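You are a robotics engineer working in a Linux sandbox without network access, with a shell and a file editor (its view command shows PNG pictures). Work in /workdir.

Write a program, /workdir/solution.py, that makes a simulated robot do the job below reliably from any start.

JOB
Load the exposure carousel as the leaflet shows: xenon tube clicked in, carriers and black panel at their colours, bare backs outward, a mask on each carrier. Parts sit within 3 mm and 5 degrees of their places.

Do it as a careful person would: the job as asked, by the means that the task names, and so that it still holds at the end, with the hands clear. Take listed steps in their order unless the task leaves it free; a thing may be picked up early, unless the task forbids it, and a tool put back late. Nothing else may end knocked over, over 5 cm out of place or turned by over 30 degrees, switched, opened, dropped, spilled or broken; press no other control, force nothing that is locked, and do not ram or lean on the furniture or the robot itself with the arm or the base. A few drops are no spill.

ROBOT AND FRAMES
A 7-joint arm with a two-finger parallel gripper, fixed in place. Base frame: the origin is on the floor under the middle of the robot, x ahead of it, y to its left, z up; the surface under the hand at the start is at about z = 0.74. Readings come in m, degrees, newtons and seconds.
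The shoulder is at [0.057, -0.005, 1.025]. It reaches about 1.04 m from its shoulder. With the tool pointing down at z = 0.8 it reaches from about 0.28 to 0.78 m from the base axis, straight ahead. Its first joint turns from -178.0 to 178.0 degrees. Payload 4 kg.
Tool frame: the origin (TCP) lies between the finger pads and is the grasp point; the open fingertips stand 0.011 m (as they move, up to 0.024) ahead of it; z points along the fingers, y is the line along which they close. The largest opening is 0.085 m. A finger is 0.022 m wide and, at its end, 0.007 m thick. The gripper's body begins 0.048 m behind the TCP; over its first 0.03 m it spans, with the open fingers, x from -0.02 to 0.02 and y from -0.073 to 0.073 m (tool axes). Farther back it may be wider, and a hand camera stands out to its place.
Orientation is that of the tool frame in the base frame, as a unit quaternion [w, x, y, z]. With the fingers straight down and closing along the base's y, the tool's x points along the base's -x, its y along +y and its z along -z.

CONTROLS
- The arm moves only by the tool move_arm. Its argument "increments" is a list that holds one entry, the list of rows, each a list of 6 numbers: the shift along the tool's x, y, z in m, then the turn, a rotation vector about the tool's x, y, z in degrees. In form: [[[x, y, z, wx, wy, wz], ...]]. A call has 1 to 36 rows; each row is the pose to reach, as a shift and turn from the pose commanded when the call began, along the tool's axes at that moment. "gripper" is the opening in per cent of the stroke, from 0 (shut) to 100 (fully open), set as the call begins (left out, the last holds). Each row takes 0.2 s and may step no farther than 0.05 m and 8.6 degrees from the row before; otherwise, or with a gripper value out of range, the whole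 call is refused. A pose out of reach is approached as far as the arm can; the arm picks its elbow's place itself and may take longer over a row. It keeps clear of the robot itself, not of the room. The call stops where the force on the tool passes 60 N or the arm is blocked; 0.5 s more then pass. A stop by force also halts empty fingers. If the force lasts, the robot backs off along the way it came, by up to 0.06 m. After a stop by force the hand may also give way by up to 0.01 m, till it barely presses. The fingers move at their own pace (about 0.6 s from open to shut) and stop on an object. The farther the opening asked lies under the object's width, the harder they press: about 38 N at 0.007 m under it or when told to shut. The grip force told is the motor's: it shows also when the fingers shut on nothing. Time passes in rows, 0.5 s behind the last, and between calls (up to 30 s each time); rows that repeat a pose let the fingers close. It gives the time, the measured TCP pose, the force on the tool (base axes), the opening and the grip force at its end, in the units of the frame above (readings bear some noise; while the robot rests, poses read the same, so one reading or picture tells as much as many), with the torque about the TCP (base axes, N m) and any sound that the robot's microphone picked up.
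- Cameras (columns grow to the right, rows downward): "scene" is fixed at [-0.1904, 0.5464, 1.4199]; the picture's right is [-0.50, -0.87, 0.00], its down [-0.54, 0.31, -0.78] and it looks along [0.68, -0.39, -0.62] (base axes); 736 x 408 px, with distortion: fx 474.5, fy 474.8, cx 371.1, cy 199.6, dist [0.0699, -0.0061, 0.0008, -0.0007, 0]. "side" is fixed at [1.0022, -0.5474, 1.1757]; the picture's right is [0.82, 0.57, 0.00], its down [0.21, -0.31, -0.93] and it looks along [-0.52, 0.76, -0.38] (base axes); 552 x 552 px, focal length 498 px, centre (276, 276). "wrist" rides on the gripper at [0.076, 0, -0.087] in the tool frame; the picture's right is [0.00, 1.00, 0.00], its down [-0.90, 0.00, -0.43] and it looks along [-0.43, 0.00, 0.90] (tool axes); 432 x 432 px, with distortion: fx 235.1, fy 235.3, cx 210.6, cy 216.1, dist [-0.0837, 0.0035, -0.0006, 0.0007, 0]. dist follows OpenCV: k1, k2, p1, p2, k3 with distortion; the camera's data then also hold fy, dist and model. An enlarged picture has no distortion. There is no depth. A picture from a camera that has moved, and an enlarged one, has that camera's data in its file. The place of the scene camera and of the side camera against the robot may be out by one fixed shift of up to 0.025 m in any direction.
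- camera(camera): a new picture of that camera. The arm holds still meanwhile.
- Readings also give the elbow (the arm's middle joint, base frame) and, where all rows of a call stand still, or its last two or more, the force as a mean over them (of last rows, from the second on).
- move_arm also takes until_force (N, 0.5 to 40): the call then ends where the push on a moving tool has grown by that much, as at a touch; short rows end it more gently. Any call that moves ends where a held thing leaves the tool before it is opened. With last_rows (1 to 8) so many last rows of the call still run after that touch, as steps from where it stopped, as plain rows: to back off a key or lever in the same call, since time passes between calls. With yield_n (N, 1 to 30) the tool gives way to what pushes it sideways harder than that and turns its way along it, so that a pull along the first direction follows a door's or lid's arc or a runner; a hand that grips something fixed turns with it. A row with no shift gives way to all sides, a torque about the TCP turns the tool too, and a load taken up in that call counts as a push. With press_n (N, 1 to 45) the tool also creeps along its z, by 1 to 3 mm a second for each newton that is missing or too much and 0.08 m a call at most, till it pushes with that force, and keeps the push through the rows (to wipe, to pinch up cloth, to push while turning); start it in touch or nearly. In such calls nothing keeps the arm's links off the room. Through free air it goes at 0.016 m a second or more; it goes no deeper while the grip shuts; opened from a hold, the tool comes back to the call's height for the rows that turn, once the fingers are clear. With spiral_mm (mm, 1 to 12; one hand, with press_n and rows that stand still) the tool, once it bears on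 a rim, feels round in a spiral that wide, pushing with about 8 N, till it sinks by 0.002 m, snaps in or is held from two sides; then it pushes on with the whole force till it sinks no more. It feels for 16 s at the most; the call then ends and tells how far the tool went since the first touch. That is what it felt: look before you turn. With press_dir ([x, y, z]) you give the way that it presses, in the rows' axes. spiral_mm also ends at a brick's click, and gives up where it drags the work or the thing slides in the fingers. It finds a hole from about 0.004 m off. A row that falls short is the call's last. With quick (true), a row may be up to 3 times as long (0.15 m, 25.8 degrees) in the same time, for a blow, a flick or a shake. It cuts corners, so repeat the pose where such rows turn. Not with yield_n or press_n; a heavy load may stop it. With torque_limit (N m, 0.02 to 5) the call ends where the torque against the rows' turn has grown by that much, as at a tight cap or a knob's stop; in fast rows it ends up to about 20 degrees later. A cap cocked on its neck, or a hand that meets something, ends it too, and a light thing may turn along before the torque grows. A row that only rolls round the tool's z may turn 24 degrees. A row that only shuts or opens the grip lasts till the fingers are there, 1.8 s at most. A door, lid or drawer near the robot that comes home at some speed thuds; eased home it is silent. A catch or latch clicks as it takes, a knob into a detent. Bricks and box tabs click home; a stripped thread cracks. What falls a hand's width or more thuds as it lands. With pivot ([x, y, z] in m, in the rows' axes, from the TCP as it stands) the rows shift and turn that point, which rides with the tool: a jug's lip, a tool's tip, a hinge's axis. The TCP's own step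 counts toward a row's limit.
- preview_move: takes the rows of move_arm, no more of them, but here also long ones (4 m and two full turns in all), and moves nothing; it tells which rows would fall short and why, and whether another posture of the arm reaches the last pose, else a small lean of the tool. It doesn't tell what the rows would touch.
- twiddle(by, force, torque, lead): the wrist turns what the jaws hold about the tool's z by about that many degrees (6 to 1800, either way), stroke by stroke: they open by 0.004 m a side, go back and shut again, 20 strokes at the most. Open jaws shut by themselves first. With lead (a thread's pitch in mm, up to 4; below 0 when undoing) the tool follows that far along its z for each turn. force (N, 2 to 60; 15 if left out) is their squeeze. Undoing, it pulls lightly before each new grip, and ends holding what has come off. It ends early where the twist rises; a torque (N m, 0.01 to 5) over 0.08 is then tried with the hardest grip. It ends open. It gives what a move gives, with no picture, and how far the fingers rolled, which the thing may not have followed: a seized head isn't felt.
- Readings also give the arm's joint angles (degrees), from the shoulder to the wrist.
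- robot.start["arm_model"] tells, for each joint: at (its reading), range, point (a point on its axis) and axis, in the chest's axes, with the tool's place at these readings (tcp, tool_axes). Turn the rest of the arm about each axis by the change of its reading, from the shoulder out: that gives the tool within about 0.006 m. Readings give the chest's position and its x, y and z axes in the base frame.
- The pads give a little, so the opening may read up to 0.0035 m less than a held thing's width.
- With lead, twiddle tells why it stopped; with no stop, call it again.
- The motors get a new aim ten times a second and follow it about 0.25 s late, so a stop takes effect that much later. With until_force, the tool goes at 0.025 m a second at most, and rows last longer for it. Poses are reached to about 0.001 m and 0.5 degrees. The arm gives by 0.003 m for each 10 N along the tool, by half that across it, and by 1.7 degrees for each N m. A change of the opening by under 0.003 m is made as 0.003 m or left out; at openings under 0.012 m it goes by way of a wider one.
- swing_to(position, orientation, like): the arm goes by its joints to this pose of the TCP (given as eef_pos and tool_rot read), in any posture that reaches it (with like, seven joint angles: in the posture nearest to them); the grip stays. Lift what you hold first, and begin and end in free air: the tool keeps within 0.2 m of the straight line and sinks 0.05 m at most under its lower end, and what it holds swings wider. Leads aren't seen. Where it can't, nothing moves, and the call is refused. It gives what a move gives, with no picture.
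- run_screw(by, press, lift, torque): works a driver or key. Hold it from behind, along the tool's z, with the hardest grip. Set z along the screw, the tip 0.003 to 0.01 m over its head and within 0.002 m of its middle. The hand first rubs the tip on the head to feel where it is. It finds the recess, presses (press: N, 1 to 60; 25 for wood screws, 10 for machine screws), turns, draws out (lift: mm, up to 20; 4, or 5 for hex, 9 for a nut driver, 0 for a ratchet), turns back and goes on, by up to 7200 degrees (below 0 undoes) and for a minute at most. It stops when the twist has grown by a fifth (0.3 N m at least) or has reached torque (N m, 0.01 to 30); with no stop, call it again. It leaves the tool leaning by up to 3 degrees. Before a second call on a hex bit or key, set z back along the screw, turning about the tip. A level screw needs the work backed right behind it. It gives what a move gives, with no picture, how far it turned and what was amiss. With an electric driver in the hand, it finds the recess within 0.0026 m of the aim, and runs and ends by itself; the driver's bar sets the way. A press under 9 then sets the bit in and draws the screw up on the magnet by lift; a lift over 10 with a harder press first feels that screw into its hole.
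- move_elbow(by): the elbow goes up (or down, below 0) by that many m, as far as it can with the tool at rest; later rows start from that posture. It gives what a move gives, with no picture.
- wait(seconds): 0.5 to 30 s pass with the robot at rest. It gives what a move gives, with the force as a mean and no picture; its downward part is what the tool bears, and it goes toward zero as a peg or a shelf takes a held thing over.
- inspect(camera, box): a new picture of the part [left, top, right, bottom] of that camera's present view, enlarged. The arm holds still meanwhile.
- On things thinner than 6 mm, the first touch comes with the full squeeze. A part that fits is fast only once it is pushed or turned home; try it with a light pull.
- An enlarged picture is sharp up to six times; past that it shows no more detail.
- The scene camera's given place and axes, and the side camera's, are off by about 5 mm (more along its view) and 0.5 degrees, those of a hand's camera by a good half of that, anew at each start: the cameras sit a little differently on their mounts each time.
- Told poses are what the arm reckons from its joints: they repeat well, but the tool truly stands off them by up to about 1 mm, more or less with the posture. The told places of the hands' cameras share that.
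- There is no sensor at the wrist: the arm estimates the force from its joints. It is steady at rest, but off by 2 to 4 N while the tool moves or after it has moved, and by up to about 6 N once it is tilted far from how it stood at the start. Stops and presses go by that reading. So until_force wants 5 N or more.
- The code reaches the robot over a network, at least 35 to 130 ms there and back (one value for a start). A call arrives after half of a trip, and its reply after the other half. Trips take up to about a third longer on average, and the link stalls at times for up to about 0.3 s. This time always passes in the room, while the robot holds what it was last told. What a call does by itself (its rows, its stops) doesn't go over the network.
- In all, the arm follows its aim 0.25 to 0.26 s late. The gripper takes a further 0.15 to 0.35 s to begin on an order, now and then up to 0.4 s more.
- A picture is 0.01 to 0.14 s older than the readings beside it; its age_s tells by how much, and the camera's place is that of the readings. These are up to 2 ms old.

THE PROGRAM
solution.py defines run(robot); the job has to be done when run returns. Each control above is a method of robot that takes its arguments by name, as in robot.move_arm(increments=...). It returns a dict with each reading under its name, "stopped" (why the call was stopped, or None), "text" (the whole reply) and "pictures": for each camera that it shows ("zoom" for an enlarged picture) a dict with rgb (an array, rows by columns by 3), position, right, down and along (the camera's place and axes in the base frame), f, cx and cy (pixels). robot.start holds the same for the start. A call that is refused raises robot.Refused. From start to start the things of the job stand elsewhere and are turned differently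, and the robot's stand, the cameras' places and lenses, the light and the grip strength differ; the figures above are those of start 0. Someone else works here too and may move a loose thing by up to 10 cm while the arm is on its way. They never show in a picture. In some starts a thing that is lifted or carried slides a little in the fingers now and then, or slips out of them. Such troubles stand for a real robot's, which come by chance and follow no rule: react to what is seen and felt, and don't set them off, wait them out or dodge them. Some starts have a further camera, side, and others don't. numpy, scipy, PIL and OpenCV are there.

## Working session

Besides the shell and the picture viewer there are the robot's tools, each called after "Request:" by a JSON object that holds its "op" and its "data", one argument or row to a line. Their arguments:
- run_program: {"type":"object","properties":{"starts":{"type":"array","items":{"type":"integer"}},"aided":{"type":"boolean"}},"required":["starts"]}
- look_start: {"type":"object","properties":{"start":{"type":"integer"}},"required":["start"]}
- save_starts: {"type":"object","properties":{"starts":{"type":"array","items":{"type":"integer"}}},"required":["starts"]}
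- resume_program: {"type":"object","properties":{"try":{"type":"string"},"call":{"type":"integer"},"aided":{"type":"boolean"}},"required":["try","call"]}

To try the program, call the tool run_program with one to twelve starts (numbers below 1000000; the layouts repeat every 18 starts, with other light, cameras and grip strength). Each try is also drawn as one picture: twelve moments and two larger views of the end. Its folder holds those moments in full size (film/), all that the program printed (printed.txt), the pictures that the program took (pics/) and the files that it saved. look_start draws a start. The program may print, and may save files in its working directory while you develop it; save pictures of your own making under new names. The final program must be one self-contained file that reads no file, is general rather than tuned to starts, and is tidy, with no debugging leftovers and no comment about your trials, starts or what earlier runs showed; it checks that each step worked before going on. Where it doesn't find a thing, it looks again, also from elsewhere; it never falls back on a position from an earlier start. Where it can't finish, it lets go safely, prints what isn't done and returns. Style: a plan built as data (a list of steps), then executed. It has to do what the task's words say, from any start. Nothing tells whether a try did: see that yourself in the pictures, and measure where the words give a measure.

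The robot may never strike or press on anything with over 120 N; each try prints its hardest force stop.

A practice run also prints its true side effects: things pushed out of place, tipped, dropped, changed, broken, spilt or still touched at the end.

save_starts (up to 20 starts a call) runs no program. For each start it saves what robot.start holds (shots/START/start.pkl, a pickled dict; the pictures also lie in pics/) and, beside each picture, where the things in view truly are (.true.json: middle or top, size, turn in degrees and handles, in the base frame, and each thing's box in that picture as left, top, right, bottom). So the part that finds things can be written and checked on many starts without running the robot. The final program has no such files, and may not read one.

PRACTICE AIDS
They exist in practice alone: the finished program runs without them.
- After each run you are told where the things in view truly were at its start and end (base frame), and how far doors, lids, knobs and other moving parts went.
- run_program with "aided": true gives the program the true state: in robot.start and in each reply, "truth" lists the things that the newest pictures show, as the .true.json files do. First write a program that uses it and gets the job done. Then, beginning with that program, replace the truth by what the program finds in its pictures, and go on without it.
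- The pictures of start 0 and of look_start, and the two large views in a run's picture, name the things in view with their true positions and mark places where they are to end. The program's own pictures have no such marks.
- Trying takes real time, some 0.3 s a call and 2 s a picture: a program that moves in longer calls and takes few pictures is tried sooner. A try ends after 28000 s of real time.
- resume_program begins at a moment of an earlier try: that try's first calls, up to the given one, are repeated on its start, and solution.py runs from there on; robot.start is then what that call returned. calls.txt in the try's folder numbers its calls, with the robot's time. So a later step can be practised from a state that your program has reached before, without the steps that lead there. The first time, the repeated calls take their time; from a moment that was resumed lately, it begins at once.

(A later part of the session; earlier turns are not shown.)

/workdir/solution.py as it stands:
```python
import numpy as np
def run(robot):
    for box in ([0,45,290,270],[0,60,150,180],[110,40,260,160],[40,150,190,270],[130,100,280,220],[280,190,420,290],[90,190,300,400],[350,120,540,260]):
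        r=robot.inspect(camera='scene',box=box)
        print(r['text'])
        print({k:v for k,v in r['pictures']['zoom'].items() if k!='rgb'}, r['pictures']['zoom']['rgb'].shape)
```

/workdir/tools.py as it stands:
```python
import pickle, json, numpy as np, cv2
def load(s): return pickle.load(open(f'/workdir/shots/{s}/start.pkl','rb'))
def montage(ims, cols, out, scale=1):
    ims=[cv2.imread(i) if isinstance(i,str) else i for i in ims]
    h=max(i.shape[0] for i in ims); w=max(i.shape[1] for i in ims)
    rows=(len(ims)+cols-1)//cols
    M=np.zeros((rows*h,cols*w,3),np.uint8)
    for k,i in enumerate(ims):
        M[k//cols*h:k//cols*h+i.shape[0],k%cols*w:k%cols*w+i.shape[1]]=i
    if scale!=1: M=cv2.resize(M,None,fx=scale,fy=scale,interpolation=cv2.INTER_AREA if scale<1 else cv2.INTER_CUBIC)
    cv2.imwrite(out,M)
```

```bash
cd /workdir; ls -R runs | head -50; python3 -c "
from tools import *
import glob
f=sorted(glob.glob('runs/002_start4/pics/*zoom.png'));print(f)
montage(f,2,'m1.png',1.3)"
```

```text
runs:
002_start4

runs/002_start4:
calls.txt
film
film.png
pics
printed.txt
solution.py

runs/002_start4/film:
00_0s.png
01_0s.png
02_0s.png
03_0s.png
04_0s.png
05_0s.png
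06_0s.png
07_0s.png
08_0s.png
09_0s.png
10_0s.png
11_0s.png

runs/002_start4/pics:
000_scene.json
000_scene.png
000_side.json
000_side.png
000_wrist.json
000_wrist.png
001_zoom.json
001_zoom.png
002_zoom.json
002_zoom.png
003_zoom.json
003_zoom.png
004_zoom.json
004_zoom.png
005_zoom.json
005_zoom.png
006_zoom.json
006_zoom.png
007_zoom.json
007_zoom.png
008_zoom.json
008_zoom.png
['runs/002_start4/pics/001_zoom.png', 'runs/002_start4/pics/002_zoom.png', 'runs/002_start4/pics/003_zoom.png', 'runs/002_start4/pics/004_zoom.png', 'runs/002_start4/pics/005_zoom.png', 'runs/002_start4/pics/006_zoom.png', 'runs/002_start4/pics/007_zoom.png', 'runs/002_start4/pics/008_zoom.png']
```

View /workdir/m1.png

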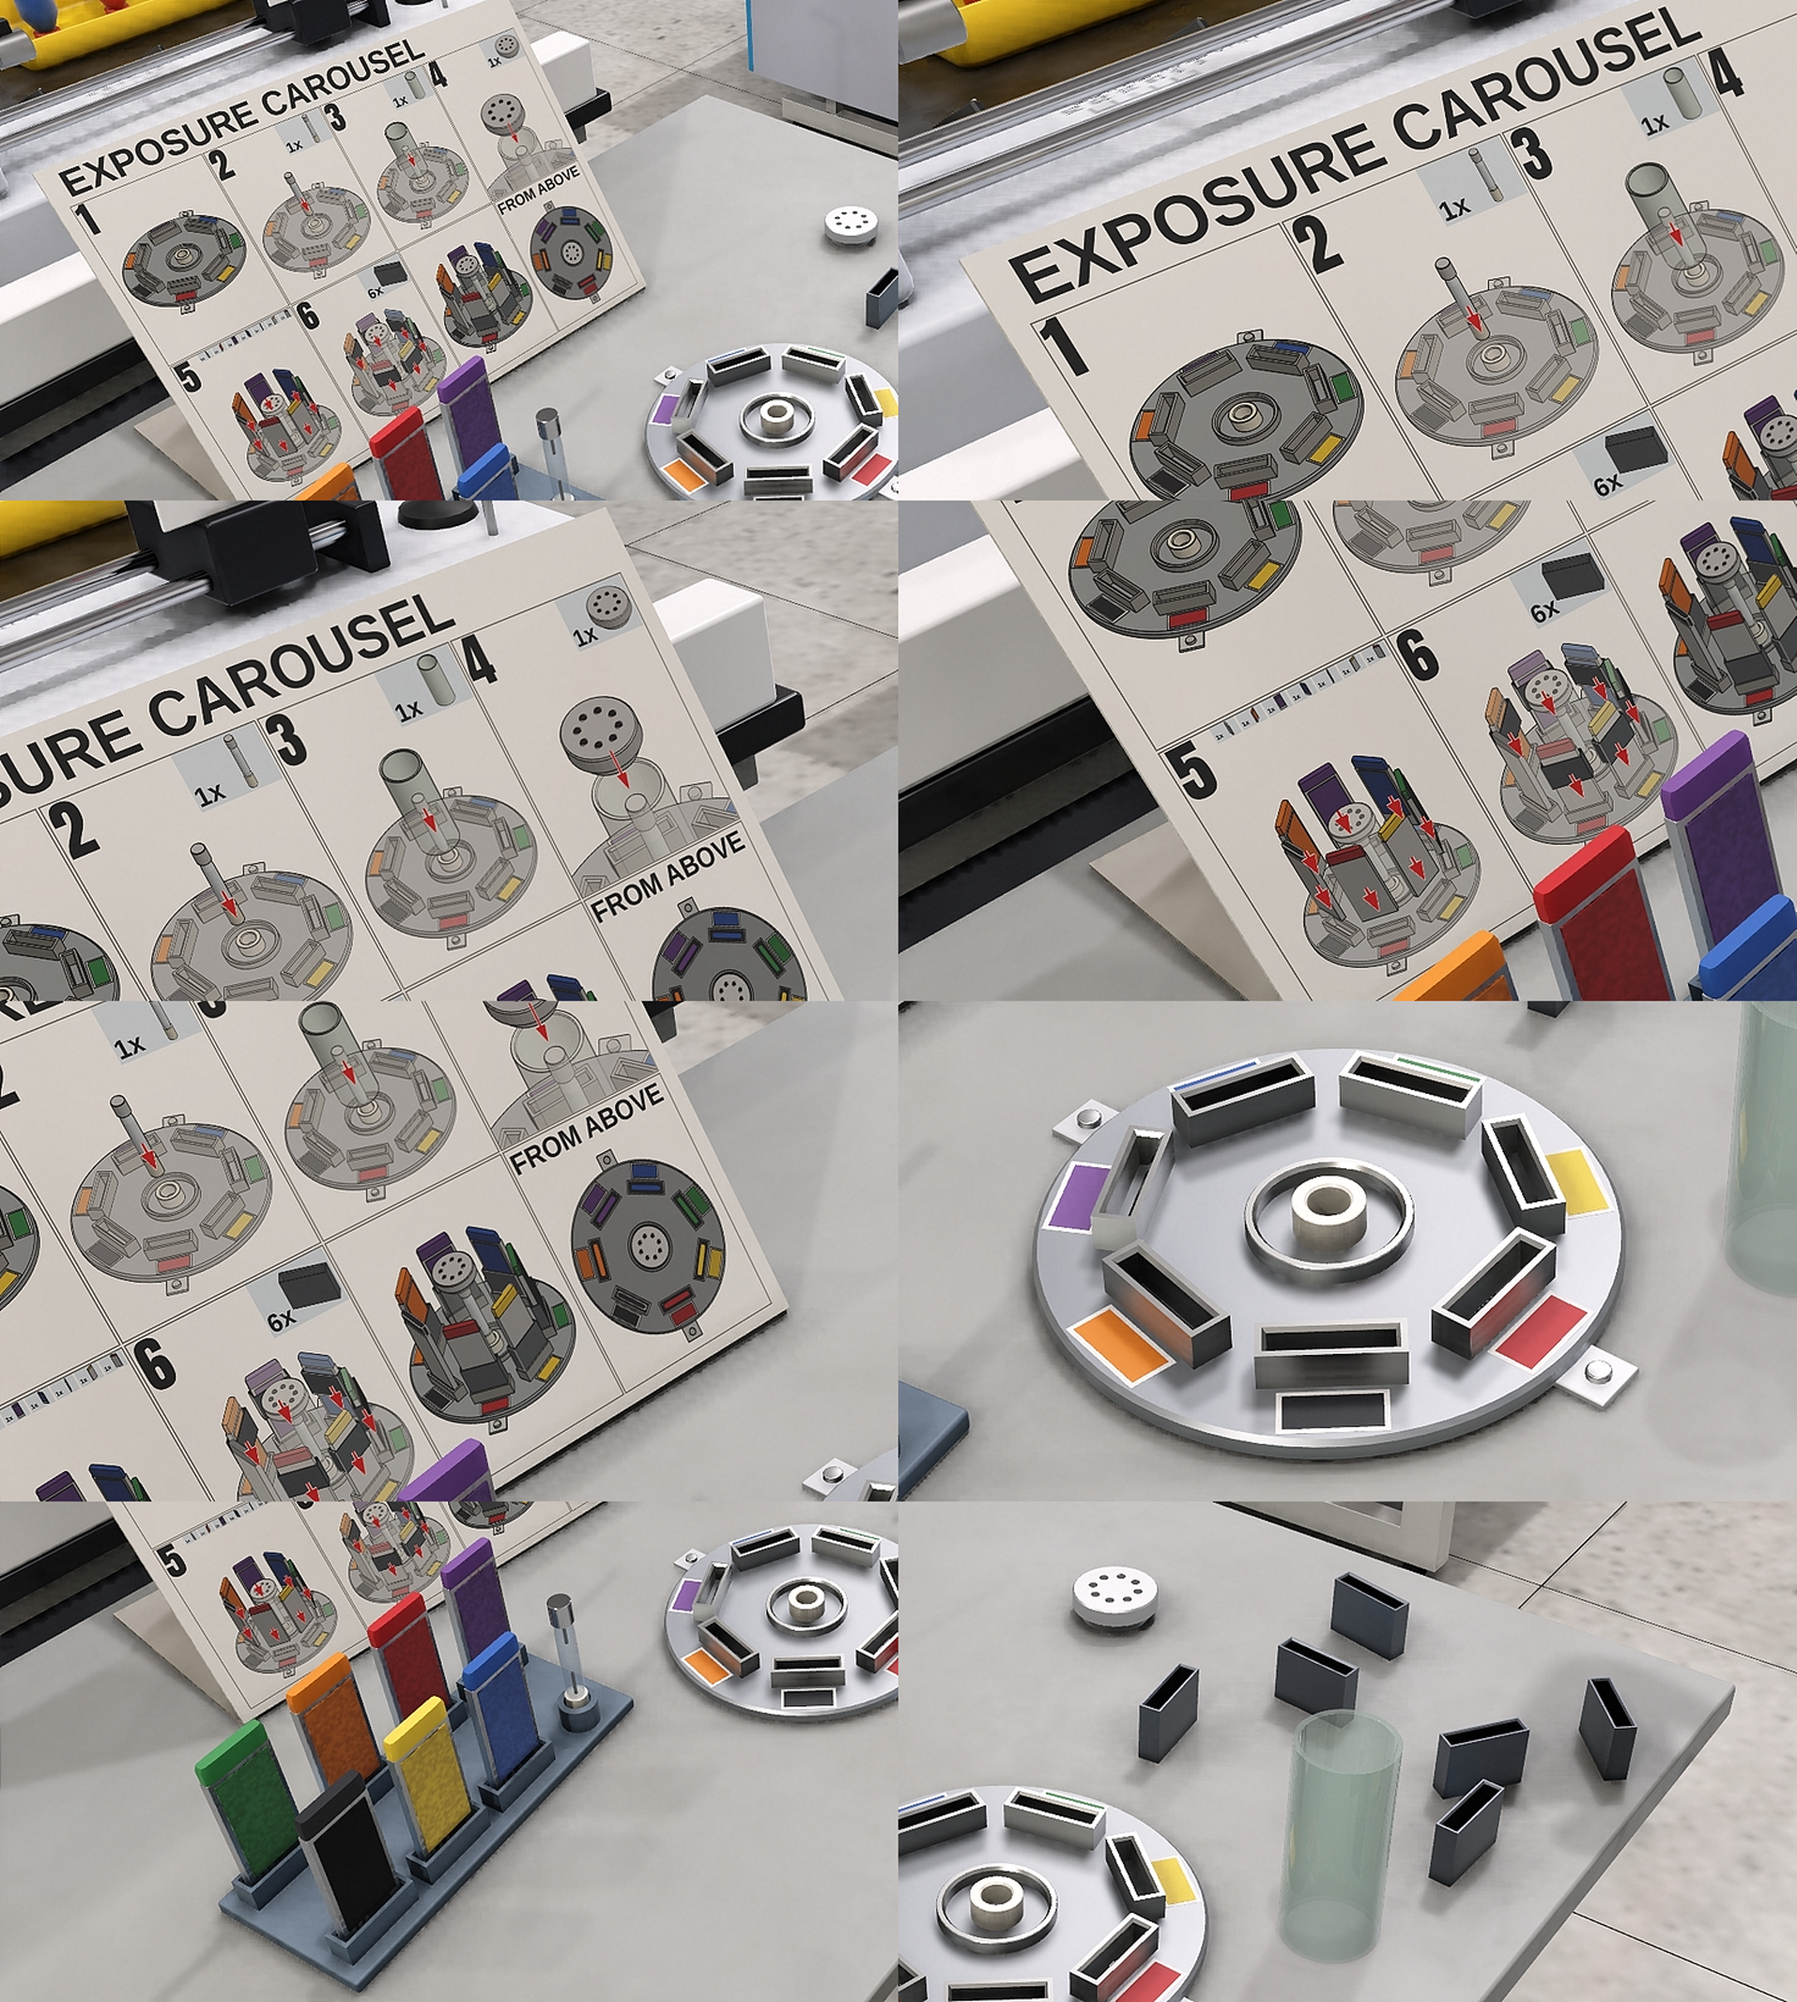

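View /workdir/runs/002_start4/film.png

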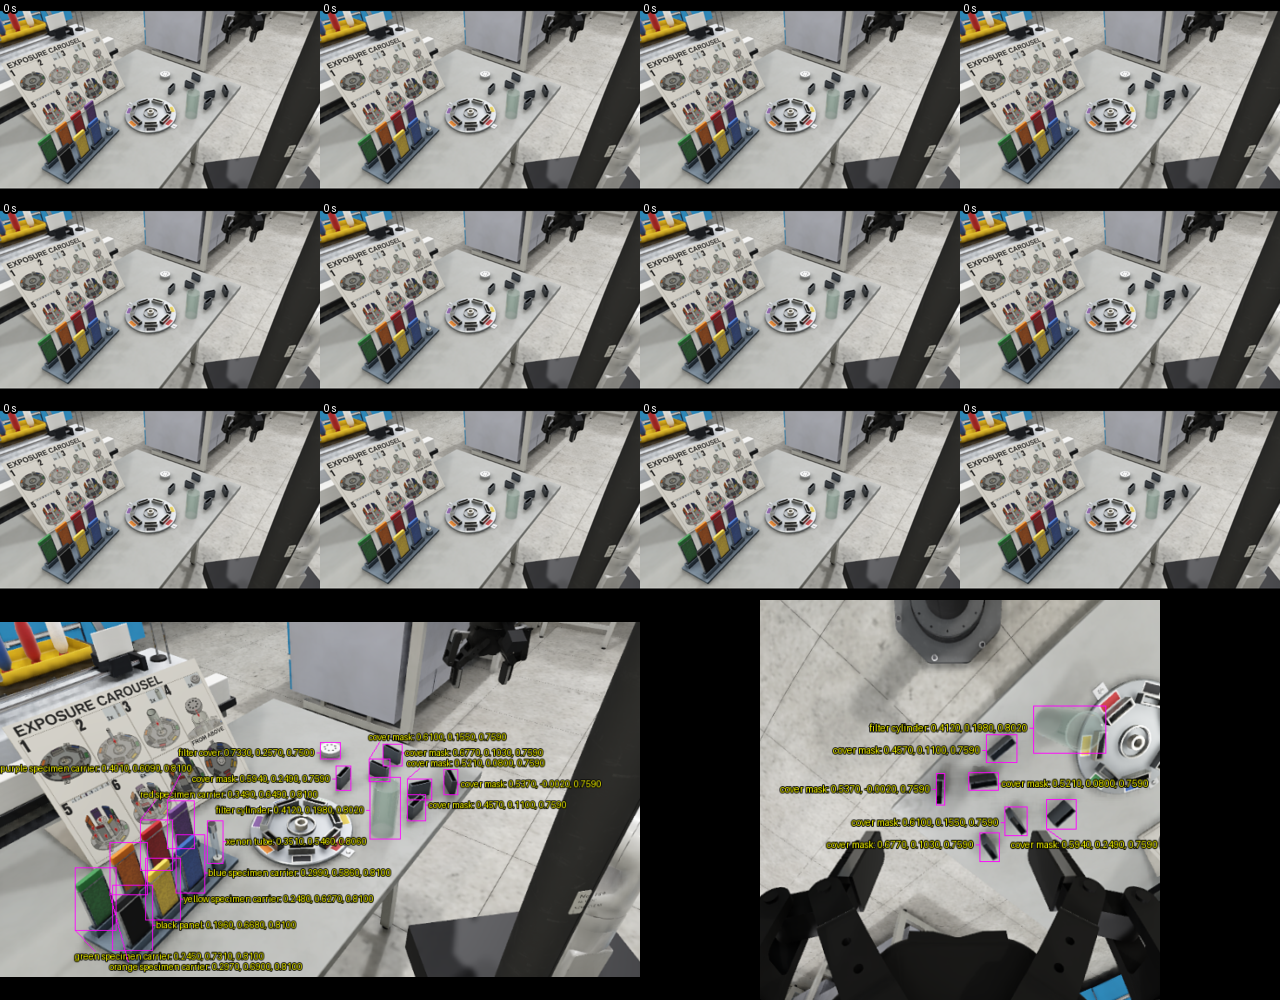

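```bash
cd /workdir; python3 -c "
from tools import *
for s in range(18):
    T={}
    for c in ['scene','wrist','side']:
        for t in json.load(open(f'shots/{s}/pics/000_{c}.true.json'))['things']:
            T[(t['name'],tuple(t['centre']))]=t
    print(s,set(T[k]['yaw'] for k in T if 'carrier' in k[0] or 'panel' in k[0]), len(T))
"
cat > lib0.py <<'E'
import numpy as np, pickle, time
from scipy.spatial.transform import Rotation as Rot
def quat2R(q): return Rot.from_quat([q[1],q[2],q[3],q[0]]).as_matrix()
def R2quat(R):
    q=Rot.from_matrix(R).as_quat(); return [float(q[3]),float(q[0]),float(q[1]),float(q[2])]
def down(yaw,pitch=0):
    # tool x points along yaw (deg), z down
    c,s=np.cos(np.radians(yaw)),np.sin(np.radians(yaw))
    R=np.array([[c,s,0],[s,-c,0],[0,0,-1.]])
    return R@Rot.from_euler('y',pitch,degrees=True).as_matrix()
class Arm:
    def __init__(s,robot):
        s.r=robot; s.last=robot.start; s.p=np.array(s.last['eef_pos']); s.R=quat2R(s.last['tool_rot']); s.log=[]
    def go(s,p,R=None,step=0.045,**kw):
        R=s.R if R is None else R
        d=s.R.T@(np.array(p)-s.p); w=Rot.from_matrix(s.R.T@R).as_rotvec(degrees=True)
        n=int(max(1,np.ceil(np.linalg.norm(d)/step),np.ceil(np.linalg.norm(w)/8)))
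        rows=[[float(v) for v in np.r_[d,w]*(i+1)/n] for i in range(n)]
        r=s.r.move_arm(increments=[rows],**kw)
        s.last=r; s.p=np.array(p,float); s.R=R
        print('go',np.round(p,4),'->',r['eef_pos'],round(np.degrees(Rot.from_matrix(R.T@quat2R(r['tool_rot'])).magnitude()),2),r['stopped'],r['joint angles'],r['wrist_force'],r['time'],list(r.get('pictures',{})))
        return r
    def zoom(s,box,tag):
        r=s.r.inspect(camera='wrist',box=box); s.log.append((tag,r)); return r
    def pic(s,tag):
        r=s.r.camera(camera='wrist'); s.log.append((tag,r)); return r
E
cat lib0.py > solution.py; cat >> solution.py <<'E'
def run(robot):
    a=Arm(robot)
    C=np.array([0.45,0.37,0.75])
    t=time.time()
    r=a.go([0.45,0.30,1.06],down(180))
    print(r['text'],r.keys(),time.time()-t)
    r=a.pic('a'); print(r['text'],r.keys(),time.time()-t)
    r=a.zoom([0,0,432,432],'b'); print(r['text'],r.keys(),time.time()-t)
    print({k:v for k,v in r['pictures']['zoom'].items() if k!='rgb'},r['pictures']['zoom']['rgb'].shape)
    r=a.zoom([108,108,324,324],'c')
    print({k:v for k,v in r['pictures']['zoom'].items() if k!='rgb'},r['pictures']['zoom']['rgb'].shape)
    r=a.zoom([108,0,324,100],'d')
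    print({k:v for k,v in r['pictures']['zoom'].items() if k!='rgb'},r['pictures']['zoom']['rgb'].shape)
    print(robot.preview_move(increments=[[[0,0,0,0,0,90]]])['text'])
    a.go(a.p,gripper=0); a.pic('e')
    print(r.get('truth'))
    pickle.dump(a.log,open('log.pkl','wb'))
E
```

```text
0 {-64.0} 16
1 {-26.0} 16
2 {-49.0} 16
3 {-21.0} 16
4 {-38.0} 16
5 {-53.0} 16
6 {-60.0} 16
7 {-28.0} 16
8 {-68.0} 16
9 {-55.0} 16
10 {-21.0} 16
11 {-70.0} 16
12 {-49.0} 16
13 {-37.0} 16
14 {-66.0} 16
15 {-48.0} 16
16 {-70.0} 16
17 {-23.0} 16
```

Request:
{"op": "run_program", "data": {
  "starts": [4],
  "aided": true
}}

```text
start 4: the program ran to its end; ended at 4 s after 8 calls; force stops 0; side effects: none; picture: runs/003_start4/film.png
truly, at the start (base frame, m): red specimen carrier middle [0.349, 0.649, 0.81], turned -38.0 degrees; cover mask middle [0.457, 0.11, 0.759], turned 132.0 degrees; yellow specimen carrier middle [0.248, 0.627, 0.81], turned -38.0 degrees; cover mask middle [0.521, 0.08, 0.759], turned 100.0 degrees; green specimen carrier middle [0.245, 0.731, 0.81], turned -38.0 degrees; cover mask middle [0.537, -0.002, 0.759], turned -4.0 degrees; blue specimen carrier middle [0.299, 0.586, 0.81], turned -38.0 degrees; cover mask middle [0.594, 0.249, 0.759], turned 141.0 degrees; purple specimen carrier middle [0.401, 0.609, 0.81], turned -38.0 degrees; cover mask middle [0.61, 0.155, 0.759], turned 39.0 degrees; orange specimen carrier middle [0.297, 0.69, 0.81], turned -38.0 degrees; cover mask middle [0.677, 0.103, 0.759], turned -147.0 degrees; black panel middle [0.196, 0.668, 0.81], turned -38.0 degrees; filter cylinder middle [0.412, 0.198, 0.802], turned -152.0 degrees; filter cover middle [0.733, 0.257, 0.75], turned 155.0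 degrees; xenon tube middle [0.351, 0.546, 0.806], turned -38.0 degrees
truly, at the end (base frame, m): red specimen carrier middle [0.349, 0.649, 0.81], turned -38.0 degrees; cover mask middle [0.457, 0.11, 0.759], turned 132.0 degrees; yellow specimen carrier middle [0.248, 0.627, 0.81], turned -38.0 degrees; cover mask middle [0.521, 0.08, 0.759], turned 100.0 degrees; green specimen carrier middle [0.245, 0.731, 0.81], turned -38.0 degrees; cover mask middle [0.537, -0.002, 0.759], turned -4.0 degrees; blue specimen carrier middle [0.299, 0.586, 0.81], turned -38.0 degrees; cover mask middle [0.594, 0.249, 0.759], turned 141.0 degrees; purple specimen carrier middle [0.401, 0.609, 0.81], turned -38.0 degrees; cover mask middle [0.61, 0.155, 0.759], turned 39.0 degrees; orange specimen carrier middle [0.297, 0.69, 0.81], turned -38.0 degrees; cover mask middle [0.677, 0.103, 0.759], turned -147.0 degrees; black panel middle [0.196, 0.668, 0.81], turned -38.0 degrees; filter cylinder middle [0.412, 0.198, 0.802], turned -152.0 degrees; filter cover middle [0.733, 0.257, 0.75], turned 155.0 degrees; xenon tube middle [0.351, 0.546, 0.806], turned -38.0 degrees
 'age_s': 0.053} (432, 432, 3)
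every row is in reach
go [0.45 0.3  1.06] -> [0.4501, 0.2853, 1.0601] 0.2 None [175.3, -46.5, 92.6, 74.9, 47.2, 98.3, 107.4] [1.6, -1.0, 0.0] 4.0 []
[{'name': 'red specimen carrier', 'centre': [0.349, 0.649, 0.81], 'size': [0.045, 0.008, 0.12], 'yaw': -38.0, 'tilt': 0, 'foot_top_z': [0.75, 0.87]}, {'name': 'cover mask', 'centre': [0.457, 0.11, 0.759], 'size': [0.05, 0.013, 0.038], 'yaw': 132.0, 'tilt': 0, 'foot_top_z': [0.74, 0.778]}, {'name': 'yellow specimen carrier', 'centre': [0.248, 0.627, 0.81], 'size': [0.045, 0.008, 0.12], 'yaw': -38.0, 'tilt': 0, 'foot_top_z': [0.75, 0.87]}, {'name': 'cover mask', 'centre': [0.521, 0.08, 0.759], 'size': [0.05, 0.013, 0.038], 'yaw': 100.0, 'tilt': 0, 'foot_top_z': [0.74, 0.778]}, {'name': 'green specimen carrier', 'centre': [0.245, 0.731, 0.81], 'size': [0.045, 0.008, 0.12], 'yaw': -38.0, 'tilt': 0, 'foot_top_z': [0.75, 0.87]}, {'name': 'cover mask', 'centre': [0.537, -0.002, 0.759], 'size': [0.05, 0.013, 0.038], 'yaw': -4.0, 'tilt': 0, 'foot_top_z': [0.74, 0.778]}, {'name': 'blue specimen carrier', 'centre': [0.299, 0.586, 0.81], 'size': [0.045, 0.008, 0.12], 'yaw': -38.0, 'tilt': 0, 'foot_top_z': [0.75, 0.87]}, {'name': 'cover mask', 'centre': [0.594, 0.249, 0.759], 'size': [0.05, 0.013, 0.038], 'yaw': 141.0, 'tilt': 0, 'foot_top_z': [0.74, 0.778]}, {'name': 'purple specimen carrier', 'centre': [0.401, 0.609, 0.81], 'size': [0.045, 0.008, 0.12], 'yaw': -38.0, 'tilt': 0, 'foot_top_z': [0.75, 0.87]}, {'name': 'cover mask', 'centre': [0.61, 0.155, 0.759], 'size': [0.05, 0.013, 0.038], 'yaw': 39.0, 'tilt': 0, 'foot_top_z': [0.74, 0.778]}, {'name': 'orange specimen carrier', 'centre': [0.297, 0.69, 0.81], 'size': [0.045, 0.008, 0.12], 'yaw': -38.0, 'tilt': 0, 'foot_top_z': [0.75, 0.87]}, {'name': 'cover mask', 'centre': [0.677, 0.103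, 0.759], 'size': [0.05, 0.013, 0.038], 'yaw': -147.0, 'tilt': 0, 'foot_top_z': [0.74, 0.778]}, {'name': 'black panel', 'centre': [0.196, 0.668, 0.81], 'size': [0.045, 0.008, 0.12], 'yaw': -38.0, 'tilt': 0, 'foot_top_z': [0.75, 0.87]}, {'name': 'filter cylinder', 'centre': [0.412, 0.198, 0.802], 'size': [0.054, 0.054, 0.125], 'yaw': -152.0, 'tilt': 0, 'foot_top_z': [0.74, 0.865]}, {'name': 'filter cover', 'centre': [0.733, 0.257, 0.75], 'size': [0.056, 0.056, 0.02], 'yaw': 155.0, 'tilt': 0, 'foot_top_z': [0.74, 0.76]}, {'name': 'xenon tube', 'centre': [0.351, 0.546, 0.806], 'size': [0.016, 0.016, 0.112], 'yaw': -38.0, 'tilt': 0, 'foot_top_z': [0.75, 0.862]}]
```

```bash
cd /workdir; cut -c1-600 runs/003_start4/printed.txt | grep -v "^\[{"; cat runs/003_start4/calls.txt | cut -c1-200; ls runs/003_start4 runs/003_start4/pics; python3 -c "
from tools import *
import glob
f=sorted(glob.glob('runs/003_start4/pics/00[1-9]*.png'));print(f)
montage(f,3,'m1.png',1.)
print(load(4)['joint angles'], load(4)['arm_model'])
for i in range(18): print(load(i)['joint angles'],load(i)['chest position'],load(i)['arm_model']['point'][0])
"
```

```text
go [0.45 0.3  1.06] -> [0.4501, 0.2857, 1.06] 0.11 None [175.4, -46.6, 92.6, 74.8, 47.2, 98.4, 107.4] [1.5, -1.0, -0.6] 2.2 []
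time: 2.2
eef_pos: [0.4501, 0.2857, 1.06]
tool_rot: [0.0, 0.001, 1.0, 0.0]
wrist_force: [1.5, -1.0, -0.6]
moment: [0.16, 0.22, 0.06]
grip_width: 0.0852
gripper_force: 0.0
joint angles: [175.4, -46.6, 92.6, 74.8, 47.2, 98.4, 107.4]
elbow: [0.361, -0.0121, 1.3188]
out of reach, approached as far as the arm can: row 7 (row 7: joint 1 at its end (1 is at the shoulder); short by 0.015 m and 0.0 degrees)
joints allow a turn about the tool's z of: [280.0, -70.0]
chest position: [0.0, -0.0001, 1.0249]
chest axes: [[1.0, 0.0001, 0.0], [-0.0001, 1.0, 0.0], [0.0, 0.0, 1.0]] dict_keys(['stopped', 'text', 'time', 'eef_pos', 'tool_rot', 'wrist_force', 'moment', 'grip_width', 'gripper_force', 'joint angles', 'elbow', 'out of reach, approached as far as the arm can', "joints allow a turn about the tool's z of", 'chest position', 'chest axes', 'truth', 'pictures']) 1.165132761001587
taken dict_keys(['stopped', 'text', 'taken', 'truth', 'pictures']) 1.653876543045044
0.80 times; it has an f, cx and cy of its own dict_keys(['stopped', 'text', '0.80 times; it has an f, cx and cy of its own', 'truth', 'pictures']) 2.0109314918518066
{'position': array([0.3736, 0.2855, 1.1467]), 'right': array([5.e-04, 1.e+00, 2.e-04]), 'down': array([ 9.026e-01, -5.000e-04,  4.306e-01]), 'along': array([ 4.305e-01, -1.000e-04, -9.026e-01]), 'f': 188.8, 'cx': 209.9, 'cy': 214.9, 'age_s': 0.053} (432, 432, 3)
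{'position': array([0.3736, 0.2854, 1.1467]), 'right': array([5.e-04, 1.e+00, 4.e-04]), 'down': array([ 9.026e-01, -5.000e-04,  4.306e-01]), 'along': array([ 4.305e-01,  1.000e-04, -9.026e-01]), 'f': 452.2, 'cx': 205.0, 'cy': 215.8, 'age_s': 0.036} (432, 432, 3)
{'position': array([0.3736, 0.2853, 1.1467]), 'right': array([5.e-04, 1.e+00, 5.e-04]), 'down': array([ 9.026e-01, -6.000e-04,  4.307e-01]), 'along': array([ 4.306e-01,  2.000e-04, -9.026e-01]), 'f': 422.0, 'cx': 205.2, 'cy': 502.9, 'age_s': 0.053} (432, 432, 3)
every row is in reach
go [0.45 0.3  1.06] -> [0.4501, 0.2853, 1.0601] 0.2 None [175.3, -46.5, 92.6, 74.9, 47.2, 98.3, 107.4] [1.6, -1.0, 0.0] 4.0 []
1 2.2 s move_arm
2 2.2 s camera
3 2.3 s inspect
4 2.3 s inspect
5 2.4 s inspect
6 2.4 s preview_move
7 4.0 s move_arm
8 4.0 s camera
runs/003_start4:
calls.txt
film
film.png
log.pkl
pics
printed.txt
solution.py

runs/003_start4/pics:
000_scene.json
000_scene.png
000_side.json
000_side.png
000_wrist.json
000_wrist.png
002_wrist.json
002_wrist.png
003_zoom.json
003_zoom.png
004_zoom.json
004_zoom.png
005_zoom.json
005_zoom.png
008_wrist.json
008_wrist.png
['runs/003_start4/pics/002_wrist.png', 'runs/003_start4/pics/003_zoom.png', 'runs/003_start4/pics/004_zoom.png', 'runs/003_start4/pics/005_zoom.png', 'runs/003_start4/pics/008_wrist.png']
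[129.3, -43.1, 79.5, 92.4, 42.5, 95.3, 131.2] {'at': [129.33, -43.11, 79.46, 92.38, 42.47, 95.25, 131.23], 'range': [[-175.0, 175.0], [-126.0, 126.0], [-175.0, 175.0], [2.0, 145.0], [-175.0, 175.0], [-117.0, 117.0], [-175.0, 175.0]], 'point': [[0.06, 0.0, -0.1284], [0.0642, 0.0034, 0.0], [0.1602, -0.1038, 0.1536], [0.2475, -0.2122, 0.3115], [0.3807, -0.0535, 0.3355], [0.4502, 0.0258, 0.3455], [0.4505, 0.0263, 0.178]], 'axis': [[0.0, 0.0, 1.0], [-0.7735, -0.6338, 0.0], [-0.4331, 0.5286, -0.7301], [-0.5964, 0.4393, 0.6718], [-0.6573, -0.7477, -0.0946], [-0.751, 0.6603, -0.0004], [-0.0023, -0.002, 1.0]], 'slides': [False, False, False, False, False, False, False], 'tcp': [0.4508, 0.0265, 0.036], 'tool_axes': [[-1.0, 0.0015, -0.0023], [0.0015, 1.0, 0.002], [0.0023, 0.002, -1.0]]}
[-30.5, 34.9, -53.1, 79.2, 27.8, 79.4, 157.4] [0.0, -0.0002, 1.0248] [0.06, 0.0, -0.1284]
[64.6, 16.9, -2.5, 81.5, 0.8, 81.6, 113.1] [-0.0, 0.0001, 1.0248] [0.06, 0.0, -0.1284]
[70.4, 22.3, 0.4, 79.8, -0.2, 77.8, 110.0] [0.0, -0.0001, 1.0248] [0.06, 0.0, -0.1284]
[-26.1, 36.3, -53.4, 81.9, 29.2, 76.4, 151.3] [-0.0002, 0.0, 1.0248] [0.06, 0.0, -0.1284]
[129.3, -43.1, 79.5, 92.4, 42.5, 95.3, 131.2] [0.0, -0.0001, 1.0249] [0.06, 0.0, -0.1284]
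[-33.8, 22.9, -64.2, 84.4, 20.6, 85.4, 149.8] [-0.0, 0.0001, 1.0249] [0.06, 0.0, -0.1284]
[27.8, 25.8, -10.1, 70.2, 4.5, 84.5, 142.6] [0.0, 0.0, 1.0248] [0.06, 0.0, -0.1284]
[93.4, 21.3, -0.5, 80.6, 0.2, 78.1, 86.0] [-0.0001, -0.0001, 1.025] [0.06, 0.0, -0.1284]
[48.3, 13.4, -4.3, 90.0, 1.1, 76.7, 127.3] [0.0001, -0.0, 1.0249] [0.06, 0.0, -0.1284]
[78.4, 20.6, -0.4, 89.1, 0.1, 70.1, 101.2] [-0.0001, 0.0, 1.0248] [0.06, 0.0, -0.1284]
[-0.4, 15.8, -32.5, 86.5, 8.5, 80.2, 147.5] [-0.0002, -0.0, 1.0246] [0.06, 0.0, -0.1284]
[48.8, 39.8, 86.6, 95.1, -40.1, 83.8, -138.1] [-0.0001, 0.0002, 1.0247] [0.06, 0.0, -0.1284]
[60.8, 17.4, -2.5, 87.3, 0.8, 75.3, 116.6] [-0.0001, 0.0001, 1.0248] [0.06, 0.0, -0.1284]
[19.3, 29.5, -22.6, 80.4, 11.5, 72.3, 137.2] [0.0, 0.0, 1.0247] [0.06, 0.0, -0.1284]
[89.7, 21.5, -0.5, 84.3, 0.2, 74.1, 89.8] [-0.0001, 0.0001, 1.0248] [0.06, 0.0, -0.1284]
[45.5, 13.4, -6.3, 101.1, 1.6, 65.5, 127.8] [-0.0001, -0.0, 1.0248] [0.06, 0.0, -0.1284]
[61.7, 17.1, -1.4, 86.4, 0.4, 76.5, 116.9] [-0.0001, -0.0001, 1.0248] [0.06, 0.0, -0.1284]
[54.7, 16.2, 0.1, 79.1, 0.0, 84.6, 125.4] [0.0002, 0.0002, 1.0248] [0.06, 0.0, -0.1284]
```

View /workdir/m1.png

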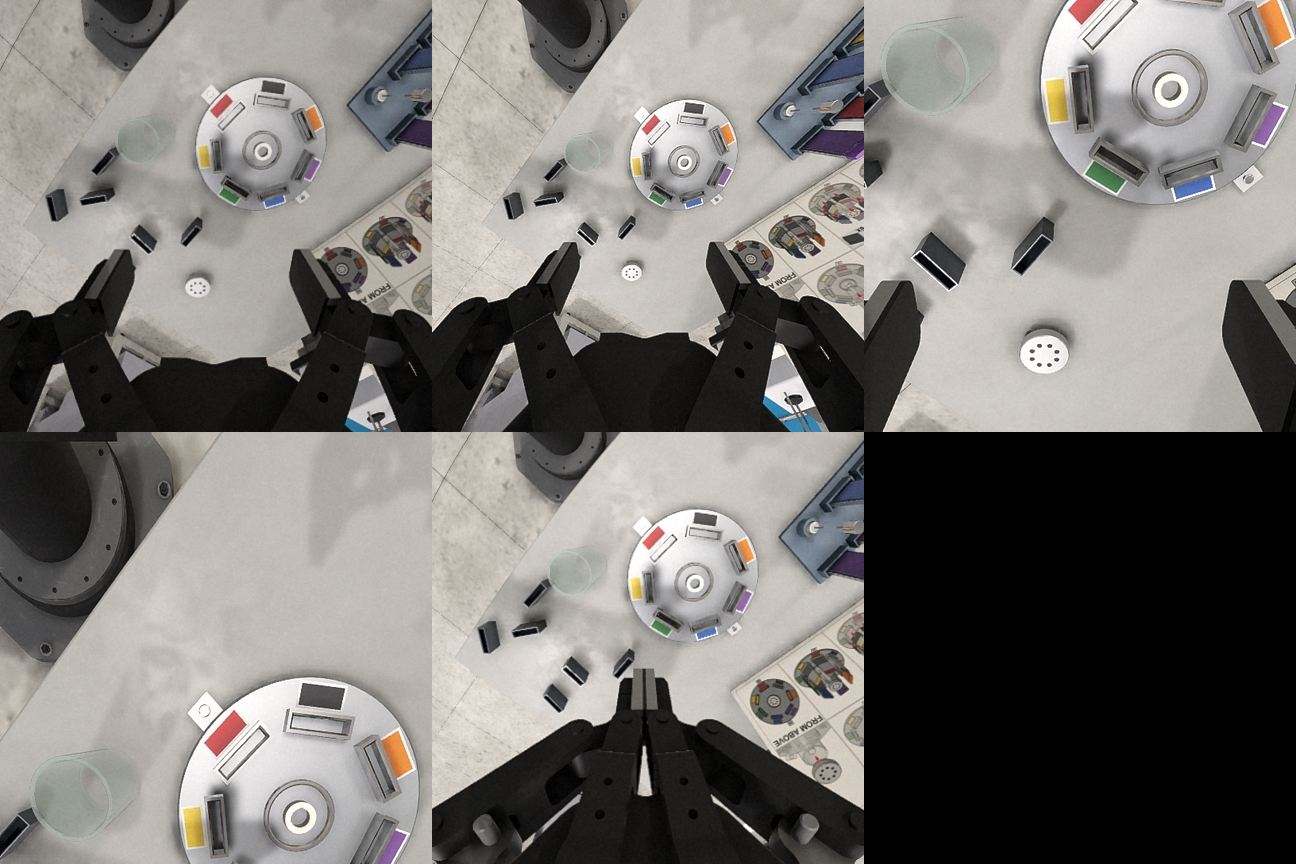

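```bash
cd /workdir; python3 -c "
from tools import *
montage([f'shots/{i}/pics/000_wrist.png' for i in range(18)],6,'m1.png',0.7)
for i in range(18):
    w=load(i)['pictures']['wrist']; print(w['f'],w['cx'],w['cy'],w['dist'])
" | sort | uniq -c
cat >> lib0.py <<'E'

class Kin:
    def __init__(s,start):
        m=start['arm_model']; s.at=np.array(m['at']); s.pt=np.array(m['point']); s.ax=np.array(m['axis']); s.ax/=np.linalg.norm(s.ax,axis=1)[:,None]
        s.tcp=np.array(m['tcp']); s.R0=np.array(m['tool_axes']).T; s.rng=np.array(m['range']); s.c=np.array(start['chest position'])
    def fk(s,q):
        R=np.eye(3); t=np.zeros(3)
        for a,p,d in zip(s.ax,s.pt,np.radians(np.array(q)-s.at)):
            Ri=Rot.from_rotvec(a*d).as_matrix(); t=t+R@(p-Ri@p); R=R@Ri
        return R@s.tcp+t+s.c, R@s.R0
    def ik(s,p,R):
        from scipy.optimize import least_squares
        az=np.degrees(np.arctan2(p[1],p[0]-0.06)); yaw=np.degrees(np.arctan2(R[1,0],R[0,0]))
        q0=np.array([az,25,0,80,0,75,np.clip((yaw-az+180)%360-180,-170,170)])
        def f(q):
            a,B=s.fk(q); return np.r_[(a-p)*1000,Rot.from_matrix(B@R.T).as_rotvec()*300,q[2]*0.01]
        r=least_squares(f,q0,bounds=(s.rng[:,0]+1,s.rng[:,1]-1)); return r.x,np.abs(r.fun[:6]).max()
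CAM=np.array([0.076,0,-0.087])
def wrist_px(P,p,R,w):
    A=np.array([[0,1,0],[-0.9026,0,-0.4305],[-0.4305,0,0.9026]])
    X=(A@((np.atleast_2d(P)-p)@R-CAM).T).T
    x=X[:,:2]/X[:,2:]; r2=(x**2).sum(1)[:,None]; x=x*(1+w['dist'][0]*r2+w['dist'][1]*r2*r2)
    return x*w['f']+[w['cx'],w['cy']]
def look(a,P,rad,tag):
    w=a.r.start['pictures']['wrist']
    u=wrist_px(P,a.p,a.R,w)[0]; d=np.linalg.norm(np.array(P)-(a.p+a.R@CAM)); h=max(30,rad/d*w['f'])
    box=[int(max(0,u[0]-h)),int(max(0,u[1]-h)),int(min(432,u[0]+h)),int(min(432,u[1]+h))]
    r=a.r.inspect(camera='wrist',box=box); a.log.append((tag,r,a.last)); return r
def swing(a,kin,p,R):
    q,e=kin.ik(np.array(p),R)
    r=a.r.swing_to(position=[float(v) for v in p],orientation=R2quat(R),like=[float(v) for v in q])
    a.last=r; a.p=np.array(p,float); a.R=R
    print('swing',np.round(p,3),q.round(1),round(e,2),r['eef_pos'],r['joint angles'],r['time'])
E
cat lib0.py > solution.py; cat >> solution.py <<'E'
def run(robot):
    a=Arm(robot); kin=Kin(robot.start)
    C=np.array([0.455,0.375,0.75])
    def view(P,yaw,z,back=0.0):
        R=down(yaw); p=np.array([P[0],P[1],z])-R[:,0]*(0.076-back); return p,R
    swing(a,kin,[0.45,0.3,1.08],down(-60))
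    az=43
    for k,yaw in enumerate([az-135,az-45,az+45,az+135]):
        a.go(*view(C,yaw,0.94,0.03))
        look(a,C,0.125,'car')
        look(a,C,0.045,'hub')
        if k in(0,2):
          for j in range(7):
            t=np.radians(j*360/7+10); look(a,C+0.08*np.array([np.cos(t),np.sin(t),0]),0.045,'slot')
    T={t['name']:np.array(t['centre']) for t in robot.start['truth']}
    for yaw in (52+90,52,52-90,52-180):
        P=T['blue specimen carrier']
        a.go(*view(P,yaw,0.95,0.11))
        look(a,P,0.075,'carrier'); look(a,P+[0,0,0.05],0.03,'carriertop'); look(a,P-[0,0,0.05],0.035,'carrierfoot')
        P=T['xenon tube']
        look(a,P,0.07,'tube'); look(a,P+[0,0,0.05],0.02,'tubetop'); look(a,P-[0,0,0.045],0.025,'tubefoot')
    a.go([0.45,0.3,1.0])
    for yaw in (-90,0):
        P=T['filter cover']; a.go(*view(P,yaw,0.92,0.1)); look(a,P,0.04,'cover')
        P=np.array([0.594, 0.249, 0.759]); a.go(*view(P,yaw,0.92,0.0)); look(a,P,0.035,'mask')
        a.go(*view(P,yaw,0.92,0.1)); look(a,P,0.035,'mask')
        P=T['filter cylinder']; a.go(*view(P,yaw,0.95,0.1)); look(a,P,0.08,'cyl')
    pickle.dump(a.log,open('log.pkl','wb'))
E
```

```text
     18 235.1 210.6 216.1 [-0.0837  0.0035 -0.0006  0.0007  0.    ]
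```

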